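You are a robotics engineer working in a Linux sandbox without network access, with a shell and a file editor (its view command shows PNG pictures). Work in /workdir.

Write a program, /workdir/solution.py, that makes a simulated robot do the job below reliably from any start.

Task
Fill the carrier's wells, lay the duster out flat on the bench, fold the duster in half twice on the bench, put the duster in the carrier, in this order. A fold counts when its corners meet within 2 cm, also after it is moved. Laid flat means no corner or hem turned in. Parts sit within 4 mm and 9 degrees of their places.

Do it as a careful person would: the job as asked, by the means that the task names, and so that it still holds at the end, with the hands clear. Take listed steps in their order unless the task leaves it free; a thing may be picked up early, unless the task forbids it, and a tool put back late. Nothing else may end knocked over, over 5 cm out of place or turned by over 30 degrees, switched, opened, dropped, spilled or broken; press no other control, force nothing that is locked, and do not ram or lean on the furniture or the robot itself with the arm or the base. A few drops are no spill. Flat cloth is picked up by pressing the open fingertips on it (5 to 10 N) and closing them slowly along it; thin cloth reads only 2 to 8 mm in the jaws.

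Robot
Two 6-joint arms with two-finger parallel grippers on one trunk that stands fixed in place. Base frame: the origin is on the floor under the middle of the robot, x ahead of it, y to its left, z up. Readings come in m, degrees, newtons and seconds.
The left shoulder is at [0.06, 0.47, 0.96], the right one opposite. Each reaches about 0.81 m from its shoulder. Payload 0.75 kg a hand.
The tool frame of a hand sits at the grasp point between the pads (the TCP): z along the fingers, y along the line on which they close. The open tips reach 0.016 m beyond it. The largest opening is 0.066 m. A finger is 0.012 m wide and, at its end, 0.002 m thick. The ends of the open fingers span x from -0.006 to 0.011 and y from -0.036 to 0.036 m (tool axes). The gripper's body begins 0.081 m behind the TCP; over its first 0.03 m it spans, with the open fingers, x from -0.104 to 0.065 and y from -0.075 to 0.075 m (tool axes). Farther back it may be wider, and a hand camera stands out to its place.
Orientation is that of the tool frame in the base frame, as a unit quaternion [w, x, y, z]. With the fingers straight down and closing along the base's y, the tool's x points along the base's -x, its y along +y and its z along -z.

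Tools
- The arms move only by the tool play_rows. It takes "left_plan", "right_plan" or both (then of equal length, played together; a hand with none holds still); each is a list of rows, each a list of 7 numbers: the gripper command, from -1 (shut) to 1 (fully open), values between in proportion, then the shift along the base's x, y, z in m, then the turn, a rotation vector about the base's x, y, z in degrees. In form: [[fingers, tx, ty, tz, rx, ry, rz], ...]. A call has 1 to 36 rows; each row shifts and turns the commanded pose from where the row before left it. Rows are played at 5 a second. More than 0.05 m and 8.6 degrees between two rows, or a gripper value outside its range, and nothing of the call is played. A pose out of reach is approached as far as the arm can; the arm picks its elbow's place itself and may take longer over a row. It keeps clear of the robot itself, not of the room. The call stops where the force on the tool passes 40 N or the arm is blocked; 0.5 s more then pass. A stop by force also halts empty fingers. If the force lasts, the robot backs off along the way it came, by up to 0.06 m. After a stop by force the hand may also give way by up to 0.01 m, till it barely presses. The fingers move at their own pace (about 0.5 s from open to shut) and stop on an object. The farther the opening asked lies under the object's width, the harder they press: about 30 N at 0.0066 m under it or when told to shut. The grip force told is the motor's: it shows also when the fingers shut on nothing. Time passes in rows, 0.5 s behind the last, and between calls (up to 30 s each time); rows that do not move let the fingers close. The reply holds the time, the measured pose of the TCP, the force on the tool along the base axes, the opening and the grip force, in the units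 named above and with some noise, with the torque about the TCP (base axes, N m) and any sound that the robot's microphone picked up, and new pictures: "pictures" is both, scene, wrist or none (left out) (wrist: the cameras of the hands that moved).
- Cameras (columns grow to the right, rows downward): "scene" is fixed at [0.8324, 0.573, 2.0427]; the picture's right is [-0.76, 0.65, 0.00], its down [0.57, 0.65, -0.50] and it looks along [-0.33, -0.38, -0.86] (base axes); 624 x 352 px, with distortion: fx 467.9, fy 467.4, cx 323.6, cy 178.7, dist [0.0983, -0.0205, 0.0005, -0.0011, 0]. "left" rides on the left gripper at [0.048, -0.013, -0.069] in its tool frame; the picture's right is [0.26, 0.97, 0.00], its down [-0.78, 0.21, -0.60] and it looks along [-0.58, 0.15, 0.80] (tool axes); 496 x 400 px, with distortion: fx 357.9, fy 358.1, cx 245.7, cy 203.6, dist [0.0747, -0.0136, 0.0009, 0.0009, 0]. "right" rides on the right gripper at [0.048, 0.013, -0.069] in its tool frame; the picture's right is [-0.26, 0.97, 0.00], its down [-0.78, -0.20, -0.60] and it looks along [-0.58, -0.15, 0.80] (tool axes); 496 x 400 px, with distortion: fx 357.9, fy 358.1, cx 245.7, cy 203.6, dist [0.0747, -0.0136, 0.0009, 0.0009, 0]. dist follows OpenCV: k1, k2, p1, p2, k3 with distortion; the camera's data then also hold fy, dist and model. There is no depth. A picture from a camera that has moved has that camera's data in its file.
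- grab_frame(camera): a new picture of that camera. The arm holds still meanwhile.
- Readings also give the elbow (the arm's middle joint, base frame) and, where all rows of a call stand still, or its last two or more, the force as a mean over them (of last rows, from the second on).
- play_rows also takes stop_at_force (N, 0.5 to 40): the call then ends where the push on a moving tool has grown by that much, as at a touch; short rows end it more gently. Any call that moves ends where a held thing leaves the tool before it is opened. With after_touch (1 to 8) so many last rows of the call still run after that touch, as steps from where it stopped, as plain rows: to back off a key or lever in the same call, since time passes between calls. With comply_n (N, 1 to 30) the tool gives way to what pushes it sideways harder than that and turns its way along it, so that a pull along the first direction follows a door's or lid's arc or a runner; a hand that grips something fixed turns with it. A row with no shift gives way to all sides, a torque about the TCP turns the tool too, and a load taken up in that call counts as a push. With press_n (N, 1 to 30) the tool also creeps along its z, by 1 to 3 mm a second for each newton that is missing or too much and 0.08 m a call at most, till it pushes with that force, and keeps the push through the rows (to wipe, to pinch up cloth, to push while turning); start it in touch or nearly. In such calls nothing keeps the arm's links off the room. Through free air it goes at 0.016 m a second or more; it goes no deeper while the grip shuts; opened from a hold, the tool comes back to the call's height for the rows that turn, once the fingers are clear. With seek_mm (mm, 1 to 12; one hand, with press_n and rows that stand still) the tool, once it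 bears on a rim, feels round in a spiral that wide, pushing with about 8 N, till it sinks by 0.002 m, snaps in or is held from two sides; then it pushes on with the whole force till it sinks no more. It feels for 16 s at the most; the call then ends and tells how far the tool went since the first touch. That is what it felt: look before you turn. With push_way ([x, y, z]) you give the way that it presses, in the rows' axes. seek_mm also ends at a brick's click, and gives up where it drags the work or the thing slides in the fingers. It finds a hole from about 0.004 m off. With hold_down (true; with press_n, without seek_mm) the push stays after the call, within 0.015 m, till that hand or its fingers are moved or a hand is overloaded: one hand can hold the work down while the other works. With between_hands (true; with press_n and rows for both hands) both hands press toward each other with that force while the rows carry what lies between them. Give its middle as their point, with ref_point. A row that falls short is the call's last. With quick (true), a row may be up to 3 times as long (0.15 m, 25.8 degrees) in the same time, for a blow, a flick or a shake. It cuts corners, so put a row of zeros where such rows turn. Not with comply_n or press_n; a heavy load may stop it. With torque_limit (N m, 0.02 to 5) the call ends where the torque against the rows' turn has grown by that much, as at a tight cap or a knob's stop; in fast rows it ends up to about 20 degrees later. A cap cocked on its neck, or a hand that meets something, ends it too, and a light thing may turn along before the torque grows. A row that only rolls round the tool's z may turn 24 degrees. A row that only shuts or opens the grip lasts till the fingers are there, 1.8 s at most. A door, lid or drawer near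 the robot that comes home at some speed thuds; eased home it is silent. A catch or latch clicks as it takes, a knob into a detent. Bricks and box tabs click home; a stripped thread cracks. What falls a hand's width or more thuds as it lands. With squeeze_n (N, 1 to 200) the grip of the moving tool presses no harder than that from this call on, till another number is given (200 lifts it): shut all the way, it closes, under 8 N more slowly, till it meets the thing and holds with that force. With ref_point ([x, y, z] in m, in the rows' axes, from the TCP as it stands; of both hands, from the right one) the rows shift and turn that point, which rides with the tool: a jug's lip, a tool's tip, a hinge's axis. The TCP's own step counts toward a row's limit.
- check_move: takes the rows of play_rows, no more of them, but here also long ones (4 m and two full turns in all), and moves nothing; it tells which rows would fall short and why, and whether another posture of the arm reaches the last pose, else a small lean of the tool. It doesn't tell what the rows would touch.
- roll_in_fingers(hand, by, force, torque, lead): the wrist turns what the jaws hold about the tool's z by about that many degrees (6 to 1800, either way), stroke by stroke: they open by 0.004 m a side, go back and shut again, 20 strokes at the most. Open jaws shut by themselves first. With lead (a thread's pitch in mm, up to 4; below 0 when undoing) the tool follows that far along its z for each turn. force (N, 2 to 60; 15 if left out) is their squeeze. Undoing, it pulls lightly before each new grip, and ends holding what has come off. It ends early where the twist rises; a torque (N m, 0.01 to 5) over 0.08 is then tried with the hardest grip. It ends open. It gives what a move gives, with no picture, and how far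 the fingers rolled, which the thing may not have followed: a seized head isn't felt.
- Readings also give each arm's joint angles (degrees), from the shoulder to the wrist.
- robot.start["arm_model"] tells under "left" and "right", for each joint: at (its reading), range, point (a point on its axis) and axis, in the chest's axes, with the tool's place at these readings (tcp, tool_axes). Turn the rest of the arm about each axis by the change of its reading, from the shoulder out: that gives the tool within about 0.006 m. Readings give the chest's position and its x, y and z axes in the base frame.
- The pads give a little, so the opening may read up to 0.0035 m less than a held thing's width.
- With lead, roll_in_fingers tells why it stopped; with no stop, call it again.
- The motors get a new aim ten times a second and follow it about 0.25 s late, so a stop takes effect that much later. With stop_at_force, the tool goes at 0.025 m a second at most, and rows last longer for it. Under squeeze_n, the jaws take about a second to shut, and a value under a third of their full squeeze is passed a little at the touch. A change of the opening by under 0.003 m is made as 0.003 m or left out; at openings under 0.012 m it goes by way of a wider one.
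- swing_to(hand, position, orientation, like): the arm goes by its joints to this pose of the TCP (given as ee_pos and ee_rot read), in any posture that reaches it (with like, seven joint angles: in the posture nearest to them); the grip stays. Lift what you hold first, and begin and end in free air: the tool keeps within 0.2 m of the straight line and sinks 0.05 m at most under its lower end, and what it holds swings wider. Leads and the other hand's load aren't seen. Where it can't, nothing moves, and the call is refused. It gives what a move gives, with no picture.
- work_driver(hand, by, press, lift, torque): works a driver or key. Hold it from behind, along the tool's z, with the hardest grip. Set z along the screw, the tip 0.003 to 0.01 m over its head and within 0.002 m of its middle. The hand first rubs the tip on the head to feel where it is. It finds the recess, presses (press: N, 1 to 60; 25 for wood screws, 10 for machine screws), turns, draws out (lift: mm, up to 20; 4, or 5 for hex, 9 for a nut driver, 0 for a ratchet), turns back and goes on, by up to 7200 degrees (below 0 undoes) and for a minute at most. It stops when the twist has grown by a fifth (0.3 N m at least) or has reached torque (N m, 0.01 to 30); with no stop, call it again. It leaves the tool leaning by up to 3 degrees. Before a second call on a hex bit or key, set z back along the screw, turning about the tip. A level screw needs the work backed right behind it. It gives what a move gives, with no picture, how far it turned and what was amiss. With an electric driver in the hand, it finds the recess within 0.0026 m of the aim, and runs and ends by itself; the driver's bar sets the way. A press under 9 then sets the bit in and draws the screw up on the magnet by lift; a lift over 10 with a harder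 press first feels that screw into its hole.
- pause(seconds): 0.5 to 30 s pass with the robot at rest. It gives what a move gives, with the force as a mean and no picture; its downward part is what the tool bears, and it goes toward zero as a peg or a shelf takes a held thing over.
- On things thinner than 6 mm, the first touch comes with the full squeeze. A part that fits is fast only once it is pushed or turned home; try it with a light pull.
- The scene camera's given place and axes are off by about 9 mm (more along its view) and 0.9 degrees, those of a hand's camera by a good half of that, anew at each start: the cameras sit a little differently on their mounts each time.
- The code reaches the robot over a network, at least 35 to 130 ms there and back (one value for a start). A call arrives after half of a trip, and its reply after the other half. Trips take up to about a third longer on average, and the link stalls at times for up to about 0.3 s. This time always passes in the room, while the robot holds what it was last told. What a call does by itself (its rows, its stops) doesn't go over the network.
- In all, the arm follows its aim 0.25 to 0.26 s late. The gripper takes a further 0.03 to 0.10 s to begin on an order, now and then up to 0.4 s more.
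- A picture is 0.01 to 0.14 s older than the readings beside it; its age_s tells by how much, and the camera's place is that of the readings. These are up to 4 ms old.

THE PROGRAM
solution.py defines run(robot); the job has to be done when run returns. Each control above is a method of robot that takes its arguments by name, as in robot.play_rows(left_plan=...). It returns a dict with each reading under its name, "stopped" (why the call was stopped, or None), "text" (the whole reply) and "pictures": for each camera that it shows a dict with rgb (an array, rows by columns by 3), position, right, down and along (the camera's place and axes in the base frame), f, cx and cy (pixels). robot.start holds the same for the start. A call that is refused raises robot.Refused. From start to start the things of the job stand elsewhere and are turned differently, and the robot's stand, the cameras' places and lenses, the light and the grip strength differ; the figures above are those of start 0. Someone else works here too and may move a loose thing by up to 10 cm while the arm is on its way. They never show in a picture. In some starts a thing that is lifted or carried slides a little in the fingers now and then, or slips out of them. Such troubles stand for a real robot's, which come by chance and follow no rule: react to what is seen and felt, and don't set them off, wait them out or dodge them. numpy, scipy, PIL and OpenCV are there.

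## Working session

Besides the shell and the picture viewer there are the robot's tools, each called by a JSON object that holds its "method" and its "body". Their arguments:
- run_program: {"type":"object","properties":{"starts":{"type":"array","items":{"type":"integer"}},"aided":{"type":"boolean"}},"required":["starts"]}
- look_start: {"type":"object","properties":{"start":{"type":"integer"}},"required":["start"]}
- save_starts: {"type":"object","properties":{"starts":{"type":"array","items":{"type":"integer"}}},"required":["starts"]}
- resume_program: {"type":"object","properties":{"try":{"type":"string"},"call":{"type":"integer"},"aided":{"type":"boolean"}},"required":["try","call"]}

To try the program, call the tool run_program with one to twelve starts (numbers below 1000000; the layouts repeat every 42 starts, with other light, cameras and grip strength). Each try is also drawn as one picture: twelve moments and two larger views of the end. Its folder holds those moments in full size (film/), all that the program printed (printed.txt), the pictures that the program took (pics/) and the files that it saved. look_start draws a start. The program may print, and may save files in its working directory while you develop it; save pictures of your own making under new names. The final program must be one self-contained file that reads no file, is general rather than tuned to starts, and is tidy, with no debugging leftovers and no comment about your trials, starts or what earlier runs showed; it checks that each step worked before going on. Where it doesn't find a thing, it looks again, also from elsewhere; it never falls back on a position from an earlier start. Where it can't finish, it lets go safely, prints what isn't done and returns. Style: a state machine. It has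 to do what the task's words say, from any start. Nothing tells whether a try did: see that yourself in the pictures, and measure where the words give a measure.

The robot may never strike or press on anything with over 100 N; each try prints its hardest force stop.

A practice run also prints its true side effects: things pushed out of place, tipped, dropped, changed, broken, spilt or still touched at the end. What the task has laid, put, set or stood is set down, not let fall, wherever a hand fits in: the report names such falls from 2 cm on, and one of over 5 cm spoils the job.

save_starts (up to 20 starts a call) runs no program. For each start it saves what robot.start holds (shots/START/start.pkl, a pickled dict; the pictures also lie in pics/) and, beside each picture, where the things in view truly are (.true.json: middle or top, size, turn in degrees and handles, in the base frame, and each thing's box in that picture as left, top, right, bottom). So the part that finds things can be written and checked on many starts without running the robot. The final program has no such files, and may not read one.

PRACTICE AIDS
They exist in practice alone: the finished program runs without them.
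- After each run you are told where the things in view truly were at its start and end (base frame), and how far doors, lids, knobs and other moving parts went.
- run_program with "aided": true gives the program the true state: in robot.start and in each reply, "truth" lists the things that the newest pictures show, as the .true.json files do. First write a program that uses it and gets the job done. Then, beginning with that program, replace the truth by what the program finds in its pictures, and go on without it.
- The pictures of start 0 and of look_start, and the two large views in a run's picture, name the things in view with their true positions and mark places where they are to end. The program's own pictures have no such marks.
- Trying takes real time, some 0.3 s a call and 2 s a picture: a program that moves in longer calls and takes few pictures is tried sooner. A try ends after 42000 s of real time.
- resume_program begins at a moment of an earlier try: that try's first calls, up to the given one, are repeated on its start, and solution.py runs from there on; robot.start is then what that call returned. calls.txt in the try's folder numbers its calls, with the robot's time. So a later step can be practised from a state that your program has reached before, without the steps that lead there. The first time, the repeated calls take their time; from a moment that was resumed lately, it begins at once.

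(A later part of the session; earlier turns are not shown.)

```bash
cd /workdir/dev; sed -n 420,901p e_cloth.py
```

```text
        widths = np.r_[np.arange(style.opening, 0.006, -0.005), 0, 0]
        tools = [pinching(tool, inward, style, max(width, 0.004)) for width in widths]
        rows = [np.r_[order(width), step[3:], 0, 0, 0].tolist() for width, step in zip(widths[1:], map(gap, tools, tools[1:]))]
        rig.take(rig.robot.play_rows(**{arm.side + "_plan": rows}, press_n=7, push_way=DOWN))
        arm.grip = -1.0
        if rig.reply["stopped"]:
            print('   GATHER', rig.reply["stopped"][60:200], arm.force, rig.other(arm).force)  # DEV
            rig.set_grip(arm, 0)
        rig.move({arm: shifted(arm.tool, UP * 0.025)}, speed=0.08)
        note(rig, 'PINCH', arm)  # DEV
        if HELD + 0.0003 <= arm.width < style.most:
            return True
        rig.move({arm: shifted(tools[-1], 0.012 * UP)}, speed=0.08)
        self.stroke({arm: -inward})
        return False

    def carry(self, goals, speed=0.2):
        """Take the hands that hold the duster through their poses (with no speed, one a row), and see that it came along."""
        if any(tool is None for tools in goals.values() for tool in tools):
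            raise Setback("a place is out of reach")
        widths = {arm: arm.width for arm in goals}
        if speed is None:
            self.rig.play(goals, quick=True)
        else:
            self.rig.move(goals, speed)
        for arm, tools in goals.items():
            note(self.rig, 'carried', arm, tools[-1])  # DEV
            if arm.width < HELD <= widths[arm]:
                raise Setback("the duster slipped out of the fingers")
            if length(gap(arm.tool, tools[-1])[3:]) > 0.04:
                raise Setback("a hand that carries the duster was held up")

    def stroke(self, ways):
        """Open the fingers, stroke the hem outward with the inner ones and lift them off."""
        self.rig.play({arm: [None] * 3 for arm in ways}, dict.fromkeys(ways, order(GAPE)))
        strokes = {}
        for arm, outward in ways.items():
            rotation = tilted(hand(yaw_of(arm)), outward, 8)
            tools = (aloft(arm, arm.tip + out * outward - UP * 0.003, rotation, 0.95) for out in np.linspace(0.012, 0.044, 9))
            tools = list(itertools.takewhile(lambda tool: tool is not None and has_room(tool, GAPE, self.solids), tools))
            strokes[arm] = [tools[0], tools[-1]] if tools else [arm.tool] * 2
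        self.rig.move(strokes, speed=0.08)
        self.rig.move({arm: clear_of_bench(arm) for arm in ways})

    def release(self):
        self.stroke({arm: way(yaw_of(arm) + hold.outward) for arm, hold in self.holds.items()})
        self.holds.clear()

    def put_down(self):
        """Lay down what may still be held: where it was taken if that is near, else in the open."""
        holds = self.holds
        park(self.rig, *(arm for arm in self.rig.arms if arm not in holds))
        if all(arm.tip[2] < BENCH + 0.15 for arm in holds):
            tools = {arm: hold.tool if length(gap(arm.tool, hold.tool)[3:]) < 0.12 else arm.tool for arm, hold in holds.items()}
            self.rig.move({arm: shifted(tool, UP * (0.012 - clearance(apply(tool, hand_points(GAPE)), self.solids)))
                           for arm, tool in tools.items()}, speed=0.1)
            self.release()
        elif len(holds) == 1:
            self.trail_out(*holds)
        else:
            self.lay_away(min(length(self.left.tip - self.right.tip), 0.3))

    # -------- one hand on a crumpled duster

    def dragging(self, tip, goal, inward):
        """Poses for dragging a tip to a goal with the left hand's fingertips, or None."""
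        arm, turned = self.left, wrap(bearing(inward) - bearing(tip.inward))
        points = np.linspace(tip.point + 0.018 * tip.inward, goal + 0.018 * inward, 5)
        yaws = arm.toward(points[2]) + np.linspace(-0.5, 0.5, 5) * np.clip(turned, -100, 100)
        tools = [aloft(arm, point, hand(yaw)) for point, yaw in zip(points, yaws)]
        return tools if all(tool is not None and has_room(tool, 0, self.solids) for tool in tools) else None

    def overhang(self, points):
        """How far points of the duster lie too near the bench's edge, or the robot, to be pinched."""
        return np.maximum(-0.146 - apply(inverse(self.carrier), points)[..., 0], NEAREST - 0.005 - points[..., 0])

    def standing_on(self, outline, near):
        """A hand, and a pose for it with both fingertips on the duster, as close to a point as may be."""
        spots = outline.grid.points(BENCH)[::5, ::5][outline.mask[::5, ::5]]
        spots = spots[self.overhang(spots) < -0.018]
        depths = outline.depth(spots) if len(spots) else np.zeros(0)
        spots = spots[depths > min(0.022, 0.8 * depths.max(initial=0))]
        for arm, spot in itertools.product(self.rig.arms, spots[np.argsort(length(spots - near))]):
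            tool = aloft(arm, spot, hand(arm.toward(spot)))
            if tool is not None and has_room(tool, OPENING, self.solids):
                park(self.rig, self.rig.other(arm))
                return arm, tool
        raise Setback("the duster is out of reach")

    def draw_in(self, outline):
        """Slide the part of the duster that lies nearest the robot farther onto the bench."""
        arm, tool = self.standing_on(outline, outline.rim[self.overhang(outline.rim).argmax()])
        ends = [aloft(arm, apply(tool, TIP) + 0.055 * way(toward), tool[:3, :3]) for toward in (0, 30, 60)]
        self.slide(arm, [tool, next((end for end in ends if end is not None and has_room(end, GAPE, self.solids)), None)], GAPE)

    def fetch(self, outline):
        """Pinch the duster's top layer and lift it, so that it falls open, and trail it out. Returns where it was let go."""
        arm, tool = self.standing_on(outline, outline.middle - way(np.random.uniform(-60, 60)))
        closing = unit(at_height(tool[:3, 1], 0))
        if not any(self.pinch(arm, tool, closing, Pinch(opening)) for opening in (0.035, 0.05, OPENING)):
            raise Setback("the fingers got no hold of the duster")
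        self.holds[arm] = Hold(arm.tool)
        self.carry({arm: [clear_of_bench(arm, 0.3)]})
        return self.trail_out(arm)

    def trail_out(self, arm):
        """Lay the duster that hangs from one hand down in a line, its lowest corner first. Returns where it was let go."""
        frame = lane(self.carrier, 0.275, -0.01)
        legs = (((0.06, 0.12, 0.5), (-0.05, 0.08, 0.5), (0.03, 0.1, 0.3), (0.22, 0.19, 0.1), (0.37, 0.26, 0.025))
                if arm is self.left else ((0.16, 0.12, 0.42), (0.14, 0.11, 0.2), (0.06, 0.04, 0.025)))
        self.carry({arm: [aloft(arm, point, hand(arm.toward(point))) for point in apply(frame, legs)]})
        self.release()
        return apply(frame, legs[-1])

    # -------- both hands on a hem

    def take_corner(self, arm, tip, other, solids):
        """Look at a tip closely and pinch it by the hem that runs toward another point."""
        for _ in range(3):
            outline = close_look(self.rig, arm, tip.point + 0.02 * tip.inward)
            near = [seen for seen in outline.tips() if length(seen.point - tip.point) < 0.05]
            if not near:
                draw(self.rig, outline, 'lost')  # DEV
                raise Setback("the duster's corner is no longer where it was seen")
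            tip = outline.sharpened(min(near, key=lambda seen: length(seen.point - tip.point) + seen.angle / 2000))
            tool, inward, along = over_corner(arm, tip, other, solids)
            draw(self.rig, outline, 'tip', [] if tool is None else apply(tool, [TIP + [0, s * GAPE / 2, 0] for s in (1, -1)]))  # DEV
            if self.pinch(arm, tool, inward, ONE_PLY):
                yaw = yaw_of(arm)
                self.holds[arm] = Hold(arm.tool, bearing(along) - yaw, bearing(-inward) - yaw, 0.024 + 0.004 * (inward @ along))
                return
        raise Setback("the fingers got no hold of the duster")

    def take_hem(self, first, second):
        """The right hand takes one tip, then the left hand the other."""
        park(self.rig, self.left)
        self.take_corner(self.right, first, second.point, self.solids)
        self.take_corner(self.left, second, first.point, self.solids + [hand_solid(self.right.tool, 0.02)])
        self.carry({arm: [raised(arm, 0.07)] for arm in self.holds})

    @property
    def whole_hem(self):
        """The distance of hands that hold a whole hem between them."""
        return SIDE - sum(hold.inset for hold in self.holds.values())

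    def hem_poses(self, frame, span, legs):
        """Poses of the hands that carry a hem along the frame. A leg is (x, height) or (x, height, lean, toward)."""
        goals, apart = {}, np.clip(400 * (0.26 - span), 0, 35)      # on a short hem the hands lean away from each other
        for arm, y, side in ((self.right, 0.0, 1), (self.left, span, -1)):
            ahead, goals[arm] = bearing(frame[:3, 0]), []
            for x, z, lean, toward in ((*leg, apart, 90)[:4] for leg in legs):
                rotation = hand(ahead + side * 90 - self.holds[arm].hem, lean, ahead + side * toward)
                goals[arm].append(aloft(arm, apply(frame, (x, y + self.holds[self.right].inset, z)), rotation))
        return goals

    def carry_hem(self, frame, span, legs, speed=0.2):
        self.carry(self.hem_poses(frame, span, legs), speed)

    def put_hem(self, frame, span):
        """Set the held hem down along the frame's y axis, drawn straight, so that its corners fall outward."""
        self.carry_hem(frame, span, [(MARGIN + 0.02, 0.04, 25, 90)], speed=0.1)
        self.carry_hem(shifted(frame, -0.006 * frame[:3, 1]), span + 0.012, [(MARGIN, 0.014, 25, 90)], speed=0.06)
        self.release()

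    def hang_up(self):
        """Lift the hem and draw the hands apart, to its length or until it is taut. Returns their distance."""
        left, right, pulls = self.left, self.right, []
        span = min(length(left.tip - right.tip) - 0.003, self.whole_hem)
        self.carry_hem(lane(self.carrier, 0.275, -0.01), span, [(0.07, 0.38)])
        away = unit(at_height(left.tip - right.tip, 0))
        while span < self.whole_hem - 0.01 and len(pulls) < 20:
            before = length(left.tip - right.tip)
            self.carry({left: [shifted(left.tool, away * 0.012)]}, speed=0.08)
            pulls.append((right.force - left.force) @ away / 2)
            span = length(left.tip - right.tip)
            if span - before < 0.006 or pulls[-1] - pulls[0] > 2.5:
                return span - 0.008
        return self.whole_hem

    def draw_over_edge(self, frame, span):
        """Lower the hanging duster before the bench and draw it over the edge, till its lower hem lies at the frame's origin."""
        before = apply(inverse(frame) @ self.carrier, [(-0.185, 0.25, 0), (-0.185, 0.55, 0)])[:, 0].min()
        self.carry_hem(frame, span, [(before, 0.38)])
        self.rig.take(self.rig.robot.pause(seconds=1.0))
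        self.carry_hem(frame, span, [(before, 0.3)])
        self.carry_hem(frame, span, [(-0.02, 0.28), (0.09, 0.23), (0.17, 0.175)], speed=0.15)
        self.carry_hem(frame, span, [(0.2, 0.16)], speed=0.06)

    def lay_away(self, span):
        """Lay the hanging duster out from the bench's edge on, and let go as far away as the right hand reaches."""
        frame = lane(self.carrier, 0.28, -0.01)
        self.draw_over_edge(frame, span)
        ends = itertools.product(np.arange(0.32, 0.15, -0.01), np.arange(0.015, 0.05, 0.01))
        for reach, height in sorted(ends, key=lambda end: end[1] - 0.5 * end[0]):
            last = self.hem_poses(frame, span, [(reach, height)])[self.right][0]
            if last is not None and has_room(last, GAPE, self.solids):
                break
        print('   LAY span %.3f release at %.3f %.3f' % (span, reach, height))  # DEV
        if reach < 0.285:       # too short to lay it flat: its near corners are to be taken next
            self.carry_hem(frame, span, [(0.235, 0.17)], speed=0.08)
        self.carry_hem(frame, span, [(reach - 0.02, 0.09), (reach, height)], speed=0.15)
        self.release()

    def swing_out(self, span):
        """Swing the hanging duster out, so that its far hem lands beyond the hands' reach, and draw it straight."""
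        frame = lane(self.carrier, 0.275, -0.01)
        for reach in np.arange(0.31, 0.15, -0.01):
            if self.hem_poses(frame, span, [(reach + 0.005, 0.365)])[self.right][0] is not None:
                break
        print('   SWING span %.3f reach %.3f' % (span, reach))  # DEV
        legs = [(reach - short, height) for short, height in
                ((0.27, 0.365), (0.18, 0.365), (0.09, 0.365), (0, 0.365), (0, 0.345), (0.025, 0.245), (0.07, 0.16), (0.09, 0.14))]
        self.carry_hem(frame, span, legs[:1])
        self.rig.take(self.rig.robot.pause(seconds=2.0))
        self.carry_hem(frame, span, legs[1:], speed=None)
        self.carry_hem(frame, span, [(0.09, 0.085)], speed=0.12)
        self.put_hem(frame, span)

    # -------- folding

    def lower_corner(self, arm, expected, inward):
        """The corner that lies on the bench, seen from the hand above it; None while it is hidden."""
        view = self.rig.look(arm)
        outline, fingers = Outline(expected, 0.14, 0.001).add(view), view.on_level(view.pixels(arm.tip), BENCH)[0]
        tips = [outline.sharpened(tip) for tip in outline.tips(0.018) if tip.inward @ inward > 0.7 and length(tip.point - fingers) > 0.022]
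        draw(self.rig, outline, 'hem', [expected]); print('   CORNER', arm.side, [((t.point - expected)[:2] * 1e3).round() for t in tips])  # DEV
        return min((tip.point for tip in tips), key=lambda point: point @ inward, default=None)

    def lower_hem(self, frame, askew):
        """Carry the held hem back till both lower corners have been seen. Returns their frame, or None if they lie badly."""
        corners = dict.fromkeys((self.right, self.left))
        self.carry_hem(frame, self.whole_hem, [(0.15, 0.125, 20, 145)], speed=0.1)
        for leg in ((0.11, 0.095), (0.08, 0.075), (0.05, 0.06), (0.02, 0.055)):
            self.carry_hem(frame, self.whole_hem, [(*leg, 45, 145)], speed=0.1)
            for arm, y, inward in ((self.right, 0, 45), (self.left, SIDE, -45)):
                if corners[arm] is None:
                    corners[arm] = self.lower_corner(arm, apply(frame, (0.02, y, 0)), frame[:3, :3] @ way(inward))
            right, left = corners.values()
            if right is not None and left is not None:
                found = holding(spin(bearing(left - right) - 90.4), (left + right) / 2, np.array([0.005, SIDE / 2 + 0.003, 0]))
                square = abs(length(left - right) - SIDE + 0.005) < 0.015 and abs(bearing(left - right) - bearing(frame[:3, 1])) < askew
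                return found if square and apply(inverse(frame), left)[1] < SIDE + 0.035 else None
        return None

    def fold_square(self):
        """Lay the held duster's lower half anew, and bring the held hem back onto the corners that are seen lying there."""
        frame = lane(self.carrier, 0.3, 0.03)
        for askew in (4, 5, 7, 9):
            self.draw_over_edge(frame, self.whole_hem)
            found = self.lower_hem(frame, askew)
            if found is not None:
                return self.put_hem(found, self.whole_hem)
        self.swing_out(self.whole_hem)
        raise Setback("the duster's lower half does not lie straight")

    def edge_point(self, arm, corner, along, inward, distance):
        """From close by: the point of the folded duster's edge that lies this far along it from a corner."""
        outline = close_look(self.rig, arm, corner + 0.04 * along + 0.015 * inward)
        point = corner + (distance + np.nan_to_num(outline.offset(corner + 0.03 * inward, along))) * along
        offset = outline.offset(point, inward)
        print('   EDGE %.4f %.4f' % ((point - corner) @ along - distance, offset))  # DEV
        if np.isnan(offset):
            raise Setback("the duster's edge is no longer where it was seen")
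        return point + offset * inward

    def carry_edge(self, origin, along, legs, speed=0.1):
        """Take the strip's end along it. A leg is (distance, shift to the far side, height, lean along the strip, yaw)."""
        arm, hold = self.left, self.holds[self.left]
        level = hand(bearing(-along) - hold.outward, -np.degrees(np.arcsin(hold.tool[2, 0])))
        self.carry({arm: [aloft(arm, origin + distance * along + aside * np.cross(along, UP) + height * UP, spin(yaw) @ tilted(level, along, lean))
                          for distance, aside, height, lean, yaw in legs]}, speed)

    def take_edge(self, point, along):
        """Pinch both layers at the strip's end, lift them and see that neither has stayed behind."""
        arm = self.left
        tool = over_hem(arm, point, along, self.solids, TWO_PLY)
        if not self.pinch(arm, tool, along, TWO_PLY):
            raise Setback("the fingers got no hold of the duster")
        self.holds[arm] = edge_hold(tool, along)
        self.carry_edge(point, along, [(0.052, 0.006, 0.052, 0, 8)])
        view = self.rig.look(arm)
        pixels = view.pixels([point + inset * along + offset * np.cross(UP, along)
                              for inset in (0.01, 0.014, 0.018) for offset in np.arange(-0.06, 0.06, 0.003)])
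        cloth = sample(yellowness(view), pixels[view.sees(pixels)]) > 0
        print('   BEHIND', cloth.sum(), len(cloth))  # DEV
        if cloth.sum() > 0.2 * len(cloth) + 2:
            raise Setback("a layer of the duster stayed behind")

    def strip_at_hand(self, corners):
        """Whether the left hand can stand upright on the right end of the once folded duster."""
        along = unit(corners[3] - corners[0])
        tools = (over_hem(self.left, corners[0] + 0.07 * np.cross(along, UP) + off * along, along, self.solids, TWO_PLY, 0)
                 for off in (-0.005, 0.005))
        return all(tool is not None and abs(tool[2, 0]) < 0.2 for tool in tools) and corners[:, 0].min() > 0.25

    def shift_strip(self, corners):
        """Slide the once folded duster to where it is folded again."""
        frame, along = lane(self.carrier, 0.29, 0.03), unit(corners[3] - corners[0])
        middles = np.linspace(corners.mean(0), apply(frame, (SIDE / 4, SIDE / 2 + 0.025, 0)), 3)
        bearings = np.linspace(bearing(along), bearing(frame[:3, 1]), 3)
        lead = np.clip(2 * (middles[-1] - middles[0]) @ along, -0.05, 0.05)
        self.slide(self.left, [aloft(self.left, middle + lead * way(to), hand(to - 90)) for middle, to in zip(middles, bearings)], OPENING)

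    def watch_corner(self, corner, first, second):
        """How far off its place the right hand's camera sees a corner, where sides of these directions meet."""
        outline = Outline(corner, 0.12, 0.001).add(self.rig.look(self.right))
        draw(self.rig, outline, 'watch', [corner])  # DEV
        return outline.offset(corner + 0.035 * second, first, 0.012) * first + outline.offset(corner + 0.05 * first, second) * second

    def fold_strip(self, corners):
        """With the left hand, bring the strip's right end onto its left end. Returns the corners that this covers.

        A swerve keeps the loose far corner from falling inward. It drags the lower half a little, which the right hand watches."""
        arm, along = self.left, unit(corners[3] - corners[0])
        ahead = np.cross(along, UP)
        right = self.edge_point(arm, corners[0], ahead, along, 0.068)
        left = self.edge_point(arm, corners[3], ahead, -along, 0.063)
        lookout = self.right.aiming(hand(bearing(along), 30), corners[3], 0.62, (0.0, -0.2))
        self.rig.move({self.right: lookout}, speed=0.25, grips={self.right: 1})
        before = self.watch_corner(corners[3], -along, ahead)
        self.take_edge(right, along)
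        self.carry_edge(right, along, [(0.065, 0.016, 0.08, -15, 15), (0.105, 0.027, 0.103, -32, 20)])
        dragged = np.nan_to_num(self.watch_corner(corners[3], -along, ahead) - before)
        print('   DRAGGED', (dragged[:2] * 1e3).round(), self.right.tip)  # DEV
        left = left + dragged
        self.carry_edge(left, along, [(-0.153, 0.032, 0.092, -32, 20), (-0.108, 0.026, 0.068, -25, 15), (-0.068, 0.02, 0.043, -25, 8)])
        self.carry_edge(left, along, [(-0.034, 0.014, 0.023, -25, 0), (-0.023, 0, 0.02, -25, 0)], speed=0.05)
        self.stroke({arm: along})
        self.holds.clear()
        return [left - 0.061 * ahead - 0.001 * along, corners[2] + dragged]

    def brush_out(self, corners):
        """Pass the fingertips just over the folded duster to its far left corner, to turn back a flap that fell inward."""
        arm, across = self.left, corners[2] - corners[0]
        tools = [aloft(arm, corners[0] + share * across + UP * height, hand(bearing(across), 25))
                 for share, height in ((0.3, 0.09), (0.3, 0.04), (0.3, 0.011), (0.55, 0.012), (0.75, 0.016), (1.0, 0.03))]
        if any(tool is None for tool in tools):
            raise Setback("a place on the duster is out of reach")
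        self.rig.move({arm: tools[:2]}, grips={arm: order(0.02)})
        self.rig.move({arm: tools[2:]}, speed=0.06)

    # -------- putting the folded duster away

    def shift_packet(self, arm, corners, goal):
        """Slide the folded duster, square to the carrier, till the middle of its crease lies at a goal."""
        inward, behind = np.cross(UP, unit(corners[1] - corners[0])), self.carrier[:3, 1]
        points = np.linspace(corners[:2].mean(0) + 0.035 * inward, goal + 0.035 * behind, 5)
        yaws = np.linspace(bearing(inward), bearing(behind), 5) - 180 * (arm is self.left)
        self.slide(arm, [easiest(arm, [holding(hand(yaw, lean), point) for lean in range(0, 46, 3)],
                                 lambda tool: has_room(tool, OPENING, self.solids)) for point, yaw in zip(points, yaws)], OPENING)

    def loading_place(self):
        """Where the right hand can get under the crease beside the carrier, as near its middle line as may be."""
        behind = self.carrier[:3, 1]
        for nearer in np.arange(0, 0.05, 0.01):
            place = apply(self.carrier, (-nearer, 0.3, 0))
            place = place + behind * max(0.0, -0.03 - place[1])
            if self.right.stretch(scooping(place, behind, 40, OPENING)) < 0.89:
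                break
        return place

    def crease_at_hand(self, corners):
        middle, inward = corners[:2].mean(0), np.cross(UP, unit(corners[1] - corners[0]))
        return abs(apply(inverse(self.carrier), middle)[0]) < 0.06 and inward @ self.carrier[:3, 1] > 0.98 and all(
            sawing(self.right, middle + off * inward, inward, self.solids) for off in (-0.006, 0.008))

    def take_crease(self, point, inward):
        """Work a finger of the right hand under the crease, and grip all layers by their faces."""
        rig, arm, tools = self.rig, self.right, sawing(self.right, point, inward, self.solids) or [None]
        self.press_on(arm, tools[0], OPENING, 3)
        tools = [shifted(tool, UP * (arm.tool[2, 3] - tools[0][2, 3] + 0.002)) for tool in tools]
        rig.play({arm: tools[1:]})
        note(rig, 'PINCH under', arm, tools[-1])  # DEV
        if gap(arm.tool, tools[-1])[3:] @ inward > 0.008:
            rig.move({arm: shifted(tools[0], UP * 0.005)}, speed=0.06)
            raise Setback("the finger did not get under the duster")
        widths, eased = np.r_[np.linspace(OPENING, 0, 9)[1:], 0], np.minimum(np.arange(9) / 4, 1)
        rig.play({arm: [shifted(tools[-1], share * (0.005 * UP - 0.004 * inward) - tools[-1][:3, 1] * (OPENING - max(width, 0.004)) / 2)
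                        for width, share in zip(widths, eased)]}, {arm: order(widths)})
        note(rig, 'PINCH', arm)  # DEV
        if arm.width < 3 * HELD:
            raise Setback("the fingers got no hold of the duster")

    def stow_packet(self, corners):
        """With the right hand, draw the folded duster by its crease low over the wall, and lay it in the compartment."""
        arm, along, behind = self.right, unit(corners[1] - corners[0]), self.carrier[:3, 1]
        inward, goal = np.cross(UP, along), apply(self.carrier, COMPARTMENT)

        def poses(width, legs):
            return [scooping(goal + distance * behind + UP * height, behind, tilt, width) for distance, height, tilt in legs]
        park(self.rig, self.left)
        point = self.edge_point(arm, corners[0], along, inward, SIDE / 4)
        self.take_crease(point, inward)
        self.carry({arm: [shifted(arm.tool, UP * 0.045 - 0.025 * inward)]}, speed=0.07)
        self.carry({arm: poses(0.004, [(0.17, 0.055, 42), (0.11, 0.05, 40), (0.07, 0.03, 36), (0.03, 0.018, 25), (SCOOP - 0.078, 0.012, 5)])}, speed=0.07)
        self.rig.set_grip(arm, 0.03)
        self.rig.move({arm: poses(0.03, [(-0.085, 0.018, -5), (-0.095, 0.04, -12), (-0.09, 0.12, -15)])}, speed=0.08)
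        stack(self.rig, 'stowed')  # DEV


class Opener:
    """Chooses, from each new outline, the next move that brings a crumpled or badly folded duster nearer to flat."""

    def __init__(self, hands):
        self.hands = hands
        self.begin()

    def begin(self, folded=False):
        self.marks = []     # places where a tip is less worth taking
        self.head = None        # where the hanging duster was let go: the tip farthest from there is a true corner
        self.best, self.fruitless = 0.0, 9 if folded else 0
        self.swings = 0     # in a row

    def doubts(self, outline, tips):
        """How unlike a true corner each tip is."""
        points = np.array([tip.point for tip in tips]).reshape(-1, 3)
        doubts = np.array([abs(tip.angle - 88) / (15 if tip.angle > 88 else 22) + min(outline.roughness(tip), 40) / 12 for tip in tips])
        for point, weight in self.marks:
            doubts += weight * (length(points - point) < 0.055)
        if self.head is not None and tips:
            doubts += 10 * (length(outline.rim - self.head).max() - length(points - self.head)) - 1.5
        return doubts

    def choose(self, outline):
        """The cost of the tips most like the ends of one hem; these; and how to drag one of them into reach first."""
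        hands = self.hands
        meeting = apply(hands.carrier, (0.02, 0.26, 0))     # a spot that both hands reach
        detour = 5 if outline.area > 0.7 * SIDE ** 2 else 1     # the cost of a drag, which spoils a duster that lies nearly open

        def taking(arm, tip, other, *more):
            return over_corner(arm, tip, other.point, hands.solids + list(more))[0]

        tips = [tip for tip in outline.tips() if hands.overhang(tip.point) < 0]
        pairs, best = [], (np.inf, None, None, None)
        for (first, one), (second, two) in itertools.permutations(zip(tips, self.doubts(outline, tips)), 2):
            across = second.point - first.point
            pairs.append((one + two + 40 * outline.bulge(first, second) + 0.5 * (1 - unit(across)[1])
                          + max(3 * (SIDE - length(across)), 40 * (length(across) - SIDE - 0.01)), first, second))
        for cost, first, second in sorted(pairs, key=lambda pair: pair[0]):
            if cost > best[0]:
                break
            right = taking(hands.right, first, second)
            if right is not None and second.point[1] - first.point[1] > 0.08 \
                    and taking(hands.left, second, first, hand_solid(right, 0.035)) is not None:
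                return cost, first, second, None
            drags = [(first, meeting)] if length(first.point - meeting) > 0.07 else []
            drags += [(second, first.point + 0.29 * way(70))] * (right is not None)
            for tip, goal in drags:
                total = cost + detour + 50 * max(outline.depth(np.linspace(tip.point, goal, 9)).max() - 0.025, 0)
                tools = hands.dragging(tip, goal, unit(outline.middle - goal)) if total < best[0] else None
                if tools is not None:
                    best = total, first, second, tools
        return best

    def step(self, outline):
        hands = self.hands
        if self.best and outline.area > 1.15 * self.best:
            self.fruitless = 0
        self.best = max(self.best, outline.area)
        cost, first, second, drag = self.choose(outline) if self.fruitless < 5 else (np.inf, None, None, None)
        print('   CHOICE %.1f' % cost, first and (int(first.angle), int(second.angle), drag and drag[0][:2, 3]))  # DEV
        if cost > 4 and self.fruitless < 5 and hands.overhang(outline.rim).max() > 0:
            self.fruitless += 1
            return hands.draw_in(outline)
        if cost > 11:
            self.begin()
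            self.head = hands.fetch(outline)
            return
        self.marks, self.head = self.marks + [(first.point, 1.2), (second.point, 1.2)], None
        self.fruitless += 1
        if drag is not None:
            hands.slide(hands.left, drag, 0)
            self.marks = [(apply(drag[-1], TIP), -1.5)]
            return
        self.fruitless += outline.area < 0.7 * SIDE ** 2
        hands.take_hem(first, second)
        span = hands.hang_up()
        near_hem = np.cross(first.inward + second.inward, second.point - first.point)[2] > 0
        swing = near_hem and self.swings < 2 and (cost < 3.5 or outline.area > 0.7 * SIDE ** 2) and span > hands.whole_hem - 0.02
        self.swings = self.swings + 1 if swing else 0
        (hands.swing_out if swing else hands.lay_away)(span)
        self.marks = [(at_height(arm.tip, BENCH), 1.5) for arm in hands.rig.arms]
```

```bash
cd /workdir/dev; cat g_job.py; cat devjob.py; cat sol_whole.py
```

```text
from e_cloth import *


# ---------------------------------------------------------------- the state machine

class Job:
    """Each state is a method that does one step, checks it and returns the next state."""

    patience = 6000     # seconds

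    def __init__(self, robot):
        self.rig = Rig(robot)
        self.calibration = Calibration(self.rig)
        self.parts = make_parts()
        self.waiting = list(self.parts)
        self.held = self.goals = None       # the carried part in the tool frame, and where it may go
        self.outline = self.expected = None     # the duster as last seen, and where to look for it next
        self.folds = None       # as last seen, since it lay flat; None: it has to be laid out
        self.layings = 0        # moves to lay it out; each leaves its corners a little rounder
        self.buried, self.brushings = [], 0     # just after the second fold: the corners under it, and the mendings left
        self.hands = ClothHands(self.rig)
        self.opener = Opener(self.hands)
        self.setbacks = collections.Counter()       # of each state, in a row
        self.calibrated = self.parts_seen = self.stowed = self.stuck = False

    @property
    def carrier(self):
        return self.calibration.carrier

    def run(self, state):
        while state is not None:
            try:
                done, state = state, state()
                self.setbacks[done] = 0
            except (Setback, self.rig.robot.Refused) as setback:
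                print(f"{state.__name__}: {setback}")
                self.setbacks[state] += 1
                self.stuck = self.stuck or self.setbacks[state] > 7
                state = {self.recover: self.open_hands, self.open_hands: None, self.finish: None}.get(state, self.recover)
            if state == self.resume and (self.stuck or self.rig.reply["time"] > self.patience):
                state = self.finish
        self.report()

    def resume(self):
        """With empty hands: on to the first step that is not done."""
        if not self.calibrated:
            return self.get_ready
        if self.waiting:
            return self.take_part if self.parts_seen else self.find_parts
        return self.inspect_duster

    def recover(self):
        """After a setback: set down what is held."""
        self.parts_seen = False
        if self.hands.holds:
            self.hands.put_down()
        else:
            let_go(self.rig)
        return self.open_hands

    def open_hands(self):
        rig = self.rig
        for arm in rig.arms:
            if arm.width < GAPE - 0.01:
                rig.set_grip(arm, GAPE)
            if self.waiting:
                rise(rig, arm)
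            else:
                rig.move({arm: clear_of_bench(arm)}, speed=0.1)
        self.hands.holds.clear()
        return self.resume

    def finish(self):
        park(self.rig, *self.rig.arms)

    def report(self):
        undone = [f"the {part.name} is not in its well" for part in self.waiting]
        if self.folds != 2:
            undone.append("the duster is not laid flat and folded twice" if self.folds is None else "the duster is not folded twice")
        if not self.stowed:
            undone.append("the duster is not in the carrier")
        print("Not done: " + "; ".join(undone) + "." if undone else "Done.")

    def get_ready(self):
        rig = self.rig
        park(rig, rig.left, rig.right)
        guess = guess_carrier(rig)
        for arm, angles in ((rig.right, RIGHT_ANGLES), (rig.left, LEFT_ANGLES)):
            calibrate_fingers(rig, self.calibration, arm)
            calibrate_arm(rig, self.calibration, arm, guess, angles)
            park(rig, arm)
        self.calibrated = True
        return self.resume

    # -------- the wells

    def solids(self, part, margin=0.0):
        return carrier_solids(self.carrier) + [solid(other, margin if other in self.waiting else margin / 2)
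                                               for other in self.parts if other is not part and other.frame is not None]

    def look_at_wells(self, spot, distance, yaw=0.0):
        view, maps = look_down(self.rig, self.rig.right, spot, distance, yaw - 0.7 * self.rig.right.toward(spot))
        follow_carrier(self.calibration, view)
        for part in set(self.parts) - set(self.waiting):
            part.frame = well_frame(self.carrier, part.name)
        return view, maps

    def find_parts(self):
        """Look over the bench round the carrier until every loose part has been seen."""
        scores = dict.fromkeys(self.waiting, SURE)
        spots = [part.middle for part in self.waiting[:1] if part.frame is not None] + list(apply(self.carrier, [
            (0.2, 0.11, 0.03), (0.2, 0.0, 0.03), (0.2, -0.11, 0.03), (0.04, 0.07, 0), (0.02, -0.11, 0), (0.2, 0.22, 0),
            (0.3, 0.1, 0), (0.3, -0.1, 0), (0.2, -0.24, 0), (0.0, -0.25, 0), (-0.06, 0.07, 0), (0.02, 0.26, 0)]))
        for number, spot in enumerate(spots):
            view, maps = look_down(self.rig, self.rig.right, spot, 0.34, -0.7 * self.rig.right.toward(spot))
            for part in self.waiting:
                if scores[part] < 0.68:
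                    scores[part] = part.find(view, maps, scores[part], part.handled or number > 2)
            if min(scores.values()) > (0.55 if number < 5 else SURE):
                break
        for part in self.waiting:
            if scores[part] == SURE:
                part.frame = None
        self.waiting.sort(key=lambda part: part.frame is None)
        self.parts_seen = True
        return self.take_part

    def take_part(self):
        rig, arm, part = self.rig, self.rig.right, self.waiting[0]
        if part.frame is None:
            raise Setback(f"the {part.name} is not found")
        if part.handled:
            self.look_at_wells(apply(self.carrier, WELLS_MIDDLE), 0.3)
        view, maps = look_down(rig, arm, part.middle, 0.21, -0.5 * arm.toward(part.middle))
        score = part.find(view, maps, SURE)
        if score == SURE:
            raise Setback(f"the {part.name} is no longer where it was seen")
        well, part.handled = well_frame(self.carrier, part.name), True
        if length(apply(part.frame, UP * part.height) - apply(well, UP * part.height)) < 0.008:
            return self.check_part
        print(part.name, 'score %.2f' % score, part.frame[:3, 3], part.frame[:3, 2], part.fallen)  # DEV
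        hold, self.goals = plan_move(arm, part, self.carrier, self.solids(part, 0.003))
        if hold is None:
            self.waiting.append(self.waiting.pop(0))
            raise Setback(f"there is no room to take the {part.name}")
        grasp(rig, arm, part, hold)
        self.held = in_fingers(rig, arm, part, inverse(hold))
        return self.place_part

    def place_part(self):
        """Stand the part in its well or, where the grip does not allow that, in the compartment to take it anew."""
        rig, arm, part = self.rig, self.rig.right, self.waiting[0]
        aside = apply(self.carrier, COMPARTMENT)
        for goals in (self.goals, standing_aside(self.carrier, True), [part.frame]):
            _, goal = cheapest(arm, part, goals, inverse(self.held), SPARE / 2, self.solids(part))
            way_ = None if goal is None else plan_carry(arm, part, self.held, goal @ inverse(self.held), self.solids(part, 0.012), aside)
            if way_ is not None:
                for leg in (way_[0], way_[1:], shifted(goal @ inverse(self.held), UP * 0.038)):
                    rig.move({arm: leg}, speed=0.1)
                    still_held(arm, part)
                self.held = in_fingers(rig, arm, part, self.held)
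                if set_down(rig, arm, part, self.held, goal):
                    part.frame, part.fallen = goal, bool(goal[2, 2] < 0.5)
                    return self.check_part if length(gap(goal, well_frame(self.carrier, part.name))[3:]) < 0.005 else self.resume
        raise Setback(f"the {part.name} cannot be set down")

    def check_part(self):
        part = self.waiting[0]
        spot = 0.6 * part.middle + 0.4 * apply(self.carrier, WELLS_MIDDLE)
        for yaw in (0, 30):
            view, maps = self.look_at_wells(spot, 0.26, yaw)
            if seated(part, view, maps, well_frame(self.carrier, part.name)):
                self.waiting.pop(0)
                return self.resume
        raise Setback(f"the {part.name} is not seen in its well")

    # -------- the duster

    def neat_folds(self):
        """How often the duster is seen to be neatly folded; None if it is not, nor lies flat within reach."""
        outline = self.outline
        folds = outline.folds({0: 0.004, 1: 0.005, 2: 0.012}.get(self.folds, min(0.0008 * self.layings, 0.007)))
        if folds == 0 and self.hands.overhang(outline.rim).max() > 0:
            return None
        for index, most in {1: ((0, 0.031), (3, 0.031)), 2: ((3, 0.017), (2, 0.022))}.get(folds, ()):
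            if corner_spread(self.rig, outline.corners(), index, self.buried) > most:
                return None
        return folds

    def inspect_duster(self):
        """See how the duster lies, and go on with the step that it is ready for."""
        self.hands.carrier, self.hands.solids = self.carrier, self.solids(None)
        self.outline = find_duster(self.rig, self.carrier, self.expected)
        self.expected, folds = self.outline.middle, self.neat_folds()
        draw(self.rig, self.outline, str(folds))  # DEV
        if folds is None and self.brushings and self.outline.area < 0.3 * SIDE ** 2:
            return self.brush_duster
        self.buried, self.brushings = [], 0
        if self.folds is not None:
            self.opener.begin(folded=self.outline.area < 0.4 * SIDE ** 2)
        self.folds = folds if not folds or self.folds is not None and folds <= self.folds + 1 else None
        self.stowed = abs(apply(inverse(self.carrier), self.outline.rim) - COMPARTMENT)[:, :2].max() < 0.115
        checkpoint(self)  # DEV
        if self.stowed and self.folds == 2:
            return self.check_wells
        step = {None: self.open_duster, 0: self.fold_first, 1: self.fold_second, 2: self.stow_duster}[self.folds]
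        if step != self.open_duster and self.setbacks[step] > 4:
            self.setbacks[step], self.folds = 0, None
            self.opener.begin(folded=True)
            return self.open_duster
        return step

    def open_duster(self):
        self.layings += 1
        self.opener.step(self.outline)
        self.expected = apply(lane(self.carrier, 0.275, -0.01), (0.15, 0.15, 0))
        return self.resume

    def fold_first(self):
        tips, corners = self.outline.tips(), self.outline.corners()
        self.hands.take_hem(*(min(tips, key=lambda tip: length(tip.point - corner)) for corner in corners[[0, 3]]))
        self.hands.fold_square()
        self.expected = at_height((self.rig.left.tip + self.rig.right.tip) / 2, BENCH) + (SIDE / 4, 0, 0)
        return self.resume

    def fold_second(self):
        corners = self.outline.corners()
        if not self.hands.strip_at_hand(corners):
            self.hands.shift_strip(corners)
        else:
            self.buried, self.brushings = self.hands.fold_strip(corners), 2
            self.expected = (self.expected + corners[2:].mean(0)) / 2
        return self.resume

    def brush_duster(self):
        self.brushings -= 1
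        self.hands.brush_out(self.outline.corners())
        return self.resume

    def stow_duster(self):
        corners, place, behind = self.outline.corners(), self.hands.loading_place(), self.carrier[:3, 1]
        middle = apply(self.carrier, COMPARTMENT)
        if length(self.outline.middle - middle) < 0.1:
            self.hands.shift_packet(self.rig.right, corners + UP * FLOOR, middle - SIDE / 4 * behind)
        elif not self.hands.crease_at_hand(corners):
            self.hands.shift_packet(self.rig.left, corners, place)
            self.expected = place + SIDE / 4 * behind
        else:
            self.hands.stow_packet(corners)
            self.expected = middle
        return self.resume

    def check_wells(self):
        """At the end: see that every part still stands in its well."""
        missed = self.parts
        for yaw in (0, 30, -30):
            view, maps = self.look_at_wells(apply(self.carrier, WELLS_MIDDLE), 0.28, yaw)
            missed = [part for part in missed if not seated(part, view, maps, well_frame(self.carrier, part.name))]
            if not missed:
                return self.finish
        self.waiting = missed
        raise Setback(f"the {missed[0].name} is no longer seen in its well")


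def run(robot):
    job = Job(robot)
    job.run(job.resume)
from devutil import *
from g_job import *
hook_outline(Outline)
START=os.getcwd().split('start')[-1]
def resumed(name,robot):
    job=Job.__new__(Job); got=load(name,robot)
    if isinstance(got[1],dict): job.rig=got[0]; job.__dict__.update(got[1])
    else:
        job.rig,job.calibration=got[:2]; job.parts=make_parts(); job.waiting=[]
        for p in job.parts: p.frame=well_frame(job.carrier,p.name); p.fallen=False; p.handled=True
    for k,v in DEFAULTS().items(): job.__dict__.setdefault(k,v)
    job.setbacks=collections.Counter(); numbered(job.rig.robot); renew(job); return job
def DEFAULTS(): return dict(buried=[],brushings=0,layings=0,holds={},folds=None,outline=None,expected=None,marks=[],held=None,goals=None,calibrated=True,parts_seen=False,stowed=False,stuck=False)
def keep(job,name): save(name+'_'+START,job.rig,{k:v for k,v in job.__dict__.items() if k not in('rig','setbacks')})
Arm.balance=np.ones(3,np.float32)
def shot(rig,arm,name): cv2.imwrite('g%s.png'%name,np.uint8(np.clip(rig.look(arm).rgb[...,::-1],0,255)))
def tilt(T,axis,deg): return holding(turn(axis*np.radians(deg))@T[:3,:3],apply(T,TIP))
def variant():
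    k=int(open('/workdir/ck/variant').read()); open('/workdir/ck/variant','w').write(str(k+1)); return k
def tcorners(rig):
    return np.array(truth_of(rig.robot.grab_frame(camera='scene'))['duster']['own_corners'])

def checkpoint(job):
    rig=job.rig; rob=rig.robot; rep=rig.reply; rig.robot=None; rig.reply={k:v for k,v in rep.items() if k!='pictures'}
    d={k:v for k,v in job.__dict__.items() if k not in('rig','setbacks')}; job.calibration.sightings=[]
    os.makedirs('ck',exist_ok=True); pickle.dump((rig,d),__import__('gzip').open('ck/%d.pkl.gz'%rob.n,'wb',1)); rig.robot=rob; rig.reply=rep
    print('STATE folds',job.folds,'t=%.0f'%rep['time'])
builtins.checkpoint=checkpoint
def again(run,call,robot):
    """the job as it was after an inspection; returns it and its next state"""
    job=Job.__new__(Job); job.rig,d=pickle.load(__import__('gzip').open('/workdir/runs/%s/ck/%d.pkl.gz'%(run,call))); job.__dict__.update(d)
    for k,v in DEFAULTS().items(): job.__dict__.setdefault(k,v)
    job.rig.robot=Proxy(robot,call); job.setbacks=collections.Counter(); numbered(job.rig.robot); renew(job)
    return job,{None:job.open_duster,0:job.fold_first,1:job.fold_second,2:job.stow_duster}[job.folds]

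def watch_pinches(job):
    """a picture after every closing"""
    real=job.rig.robot._r
    class W:
        def __getattr__(s,n): return getattr(real,n)
        def play_rows(s,**k):
            side='left' if 'left_plan' in k else 'right'; closing='press_n' in k and k[side+'_plan'][-1][0]<-0.99
            r=real.play_rows(**k,**({'pictures':'wrist'} if closing else {}))
            if closing: cv2.imwrite('g%03dshut_%.0f.png'%(job.rig.robot.n,r[side+'_gripper_width']*1e4),np.uint8(r['pictures'][side]['rgb'][70:370,100:400,::-1]))
            return r
    job.rig.robot._r=W()

def trace_legs(job,split=True):
    import e_cloth
    real=e_cloth.carry
    def carry(rig,goals,speed=0.2):
        n=len(next(iter(goals.values())))
        for g in ([{a:t[i:i+1] for a,t in goals.items()} for i in range(n)] if split else [goals]):
            real(rig,g,speed); c=tcorners(rig)
            print('LEG',*[((a.tip-UP*BENCH)*1e3).round().astype(int) for a in goals],'|',*((c-UP*BENCH)*1e3).round().astype(int))
    e_cloth.carry=carry

def guarded(f):
    def run(robot):
        quiet()
        try: f(robot)
        except Exception:
            import traceback; print('CRASH',' | '.join(l.strip() for l in traceback.format_exc().split('\n')[-9:] if '^^' not in l and l.strip())[-420:],file=sys.__stdout__)
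    return run

def closeups(job,folds):
    o=job.outline; rig=job.rig
    if not 0.024<o.area<0.036 or o.depth(o.corners()).min()<-0.02: return
    q=o.corners(); arm=rig.left if o.middle[1]>-0.08 else rig.right; p=q[3]+0.03*unit(q[1]-q[3]); stack(rig,'seen')
    T=[t for t in (arm.aiming(hand(yaw,lean),p,0.19,(0.0,-0.25)) for yaw in (-40,-20,0) for lean in (-10,0,10)) if arm.reaches(t) and t[0,3]>0.24]
    if T: rig.move({arm:T[0]},speed=0.25); snap(rig,arm,'c')
builtins.closeups=closeups

def renew(job):
    if not hasattr(job,'hands'): job.hands=ClothHands(job.rig); job.opener=Opener(job.hands)
    job.hands.carrier,job.hands.solids=job.carrier,job.solids(None); job.opener.__dict__.setdefault('swings',0); job.patience=job.rig.reply['time']+500
import sys; sys.path.insert(0,'/workdir/dev')
from devjob import *
@guarded
def run(robot):
    job=Job(Proxy(robot)); numbered(job.rig.robot); job.patience=850
    job.run(job.resume)
```

```bash
cd /workdir/dev; cp e_cloth.py old/e_cloth_c17.py; cp g_job.py old/g_job_c17.py; cat ed.py; cat h.sh; cat q.sh; cat t68.py; grep -n "def stack" -A12 devutil.py; grep -n "def note" -A10 devutil.py; grep -n "def draw" -A22 devutil.py
```

```text
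class F:
    def __init__(s,name): s.p='/workdir/dev/'+name+'.py'; s.s=open(s.p).read()
    def __enter__(s): return s
    def __exit__(s,e,*a):
        if e is None: open(s.p,'w').write(s.s)
    def sub(s,a,b,new):
        i=s.s.index(a); j=len(s.s) if b is None else s.s.index(b,i+1); s.s=s.s[:i]+new+s.s[j:]
    def rep(s,a,b,n=1):
        assert s.s.count(a)==n,(a,s.s.count(a)); s.s=s.s.replace(a,b)
cd /workdir; D=$(ls -dtr runs/*_start* | tail -$1); for d in $D; do grep -hE "TRUE|DRAGGED|BEHIND|SPREAD|SHAPE|STATE|PINCH|CRASH|: " $d/log.txt | grep -v "Not done" | sed -E 's/^([0-9]+) +BEHIND/B#\1/; s/^[0-9]+ +//; s/PINCH.* w /w /; s/ +/ /g; s/(DRAGGED \[[^]]*\]).*/\1/; s/SHAPE area [0-9.]+//; s/ at \[.*//; s/\.( |\])/\1/g; s/TRUE.*\) /T/' | tr '\n' ' '; echo; done; python3 dev/mp.py ${3:-5} ${2:-0.5} $(for d in $D; do ls $d/top*_[12N]*.png; done)
# compact log of the last n runs
for d in $(ls -dtr /workdir/runs/*_start* | tail -${1:-1}); do echo; echo "== $(basename $d)"; grep -E 'STOP|#|TRUE|: [a-z]|one:|Done|CHOICE|GATHER|STATE|SPREAD|LAY|SWING|PINCH' $d/log.txt | sed -E 's/pairs\(01 12 23 30 02 13\)//; s/ +/ /g; s/\. / /g; s/\.\]/]/g; s/\[ /[/g; s/^[0-9]+ PINCH (.*) t=.* lean ([0-9]+) .* w ([0-9.-]+).*/\1\2:\3/; s/^[0-9]+ TRUE open ([0-9.]+) top [0-9.]+/\1/; s/^([0-9]+) STATE folds (.*)/=> \2 #\1@/; s/^[0-9]+ CHOICE ([0-9.inf-]+).*array.*/c\1drag/; s/^[0-9]+ CHOICE ([0-9.inf-]+).*/c\1/; s/^[0-9]+ SPREAD . /s/; s/^[0-9]+ (LAY|SWING) span 0(.[0-9]+) (release at|reach) 0(.[0-9]{2}).*/\1\2,\4/; s/^[0-9]+ STOP.*as much as was asked.*//' | cut -c1-${W:-100} | tr '\n' ' ' | tr '@' '\n' | sed 's/  */ /g' | tail -${N:-24}; done
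from devjob import *
import glob,re
ims=[]
for d in sorted(glob.glob('/workdir/runs/%s_start*'%sys.argv[1])):
    L=open(d+'/log.txt').read().split('\n')
    for i,l in enumerate(L):
        if 'DRAGGED' in l:
            n=int(l.split()[0]); num=lambda f:int(re.search(r'_?(\d+)_[^/]*$',f)[1])
            top=[f for f in sorted(glob.glob(d+'/top_*')) if num(f)>n][:1]
            if not top: continue
            near=[f for f in sorted(glob.glob(d+'/near_*spread*')) if n<num(f)<=num(top[0])]
            v=getview([f for f in sorted(glob.glob(d+'/views/*'),key=num) if num(f)>n][0]); c=np.array(v.truth['duster']['own_corners']); c=c[np.argsort(c[:,2])]
            print(d[-2:],n,*((c-UP*BENCH)*1e3).round().astype(int))
            row=[cv2.imread(top[0])[120:360,120:360]]+[cv2.resize(cv2.imread(f),(240,240),interpolation=cv2.INTER_AREA) for f in near]
            row+=[row[0]*0]*(3-len(row)); im=np.vstack(row).copy(); cv2.putText(im,d.split('start')[1]+':%d'%n,(3,14),0,0.5,(0,0,255),1); ims.append(im)
cv2.imwrite('v.png',np.hstack(ims))
88:def stack(rig,say):
89-    d=truth_of(rig.robot.grab_frame(camera='scene')).get('duster')
90-    if d:
91-        c=np.array(d['own_corners']); low=np.argsort(c[:,2])
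92-        print('STACK',say,'max %.0f'%(length(c[:,None]-c).max()*1e3),'xy %.0f'%(length((c[:,None]-c)[...,:2]).max()*1e3),((c[3]-UP*BENCH)*1e3).round().astype(int),'rel',*((c[:3]-c[3])*1e3).round().astype(int))
93-builtins.stack=stack
94-
95-def snap(rig,arm,name): cv2.imwrite('g%04d%s.png'%(rig.robot.n,name),np.uint8(np.clip(rig.look(arm).rgb[...,::-1],0,255)))
96-builtins.snap=snap
54:def note(rig,say,arm,goal=None):
55-    T=arm.tool
56-    print('  ',say,arm.side[0],'t=%.0f'%rig.reply['time'],'tip',arm.tip.round(3),'lean %.0f'%np.degrees(np.arccos(-T[2,2])),'str %.2f'%arm.stretch(T),'F',arm.force,'w %.1f'%(arm.width*1e3),'' if goal is None else 'miss %s'%(gap(T,goal)[3:]*1e3).round(),(rig.reply['stopped'] or '')[:60])
57-def true_duster(rig):
58-    d=truth_of(rig.reply).get('duster')
59-    return (np.array(d['own_corners']),d) if d else (None,None)
60-def draw(rig,o,name,marks=(),size=None):
61-    big=o.grid.shape[0]>300; size=size or (480 if big else 300)
62-    im=np.ascontiguousarray(o.rgb[...,::-1]); lo=np.zeros(2)
63-    if big and o.area>0:
64-        m=o.grid.cells(o.middle).astype(int); h=int(0.24/o.grid.step); lo=np.maximum(m-h,0); im=im[lo[0]:lo[0]+2*h,lo[1]:lo[1]+2*h]
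60:def draw(rig,o,name,marks=(),size=None):
61-    big=o.grid.shape[0]>300; size=size or (480 if big else 300)
62-    im=np.ascontiguousarray(o.rgb[...,::-1]); lo=np.zeros(2)
63-    if big and o.area>0:
64-        m=o.grid.cells(o.middle).astype(int); h=int(0.24/o.grid.step); lo=np.maximum(m-h,0); im=im[lo[0]:lo[0]+2*h,lo[1]:lo[1]+2*h]
65-    k=size/im.shape[0]; im=cv2.resize(im,None,fx=k,fy=k,interpolation=cv2.INTER_CUBIC)
66-    im=np.ascontiguousarray(im[::-1,::-1]); H=np.array(im.shape[:2])
67-    P=lambda p:tuple(int(v) for v in (H-(o.grid.cells(p)-lo+0.5)*k)[::-1])
68-    for t in o.tips(): cv2.line(im,P(t.point),P(t.point+t.inward*0.012),(255,0,0),1); cv2.putText(im,'%d/%.0f'%(t.angle,min(o.roughness(t),99)),P(t.point-t.inward*0.012),0,0.4,(255,0,0),1)
69-    c,d=true_duster(rig)
70-    if c is not None:
71-        for i,q in enumerate(c): cv2.circle(im,P(q),3,(0,0,255),1); cv2.putText(im,str(i),P(q-0.004),0,0.4,(0,0,255),1)
72-        if big: print('   TRUE open',d['lies_open'],'top',d['top_z'],'pairs(01 12 23 30 02 13)',np.round([length(c[i]-c[j])*1e3 for i,j in ((0,1),(1,2),(2,3),(3,0),(0,2),(1,3))]),'z',((c[:,2]-BENCH)*1e3).round())
73-    for q in marks: cv2.drawMarker(im,P(q),(0,160,0),0,8)
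74-
75-    cv2.imwrite('%s_%04d_%s.png'%('top' if big else 'near',rig.robot.n,name),im)
76-    if big:
77-        os.makedirs('outl',exist_ok=True); pickle.dump((o.grid.low,o.grid.step,np.float16(o.colour),np.float16(o.creases),np.packbits(o.known),c,d),__import__('gzip').open('outl/%04d_%s.pkl.gz'%(rig.robot.n,name),'wb',1))
78-builtins.note=note; builtins.draw=draw
79-def hook_outline(Outline):
80-    _add=Outline.add
81-    def add(self,view):
82-        f,seen=self.grid.unwarp(view,view.rgb,self.height)
```

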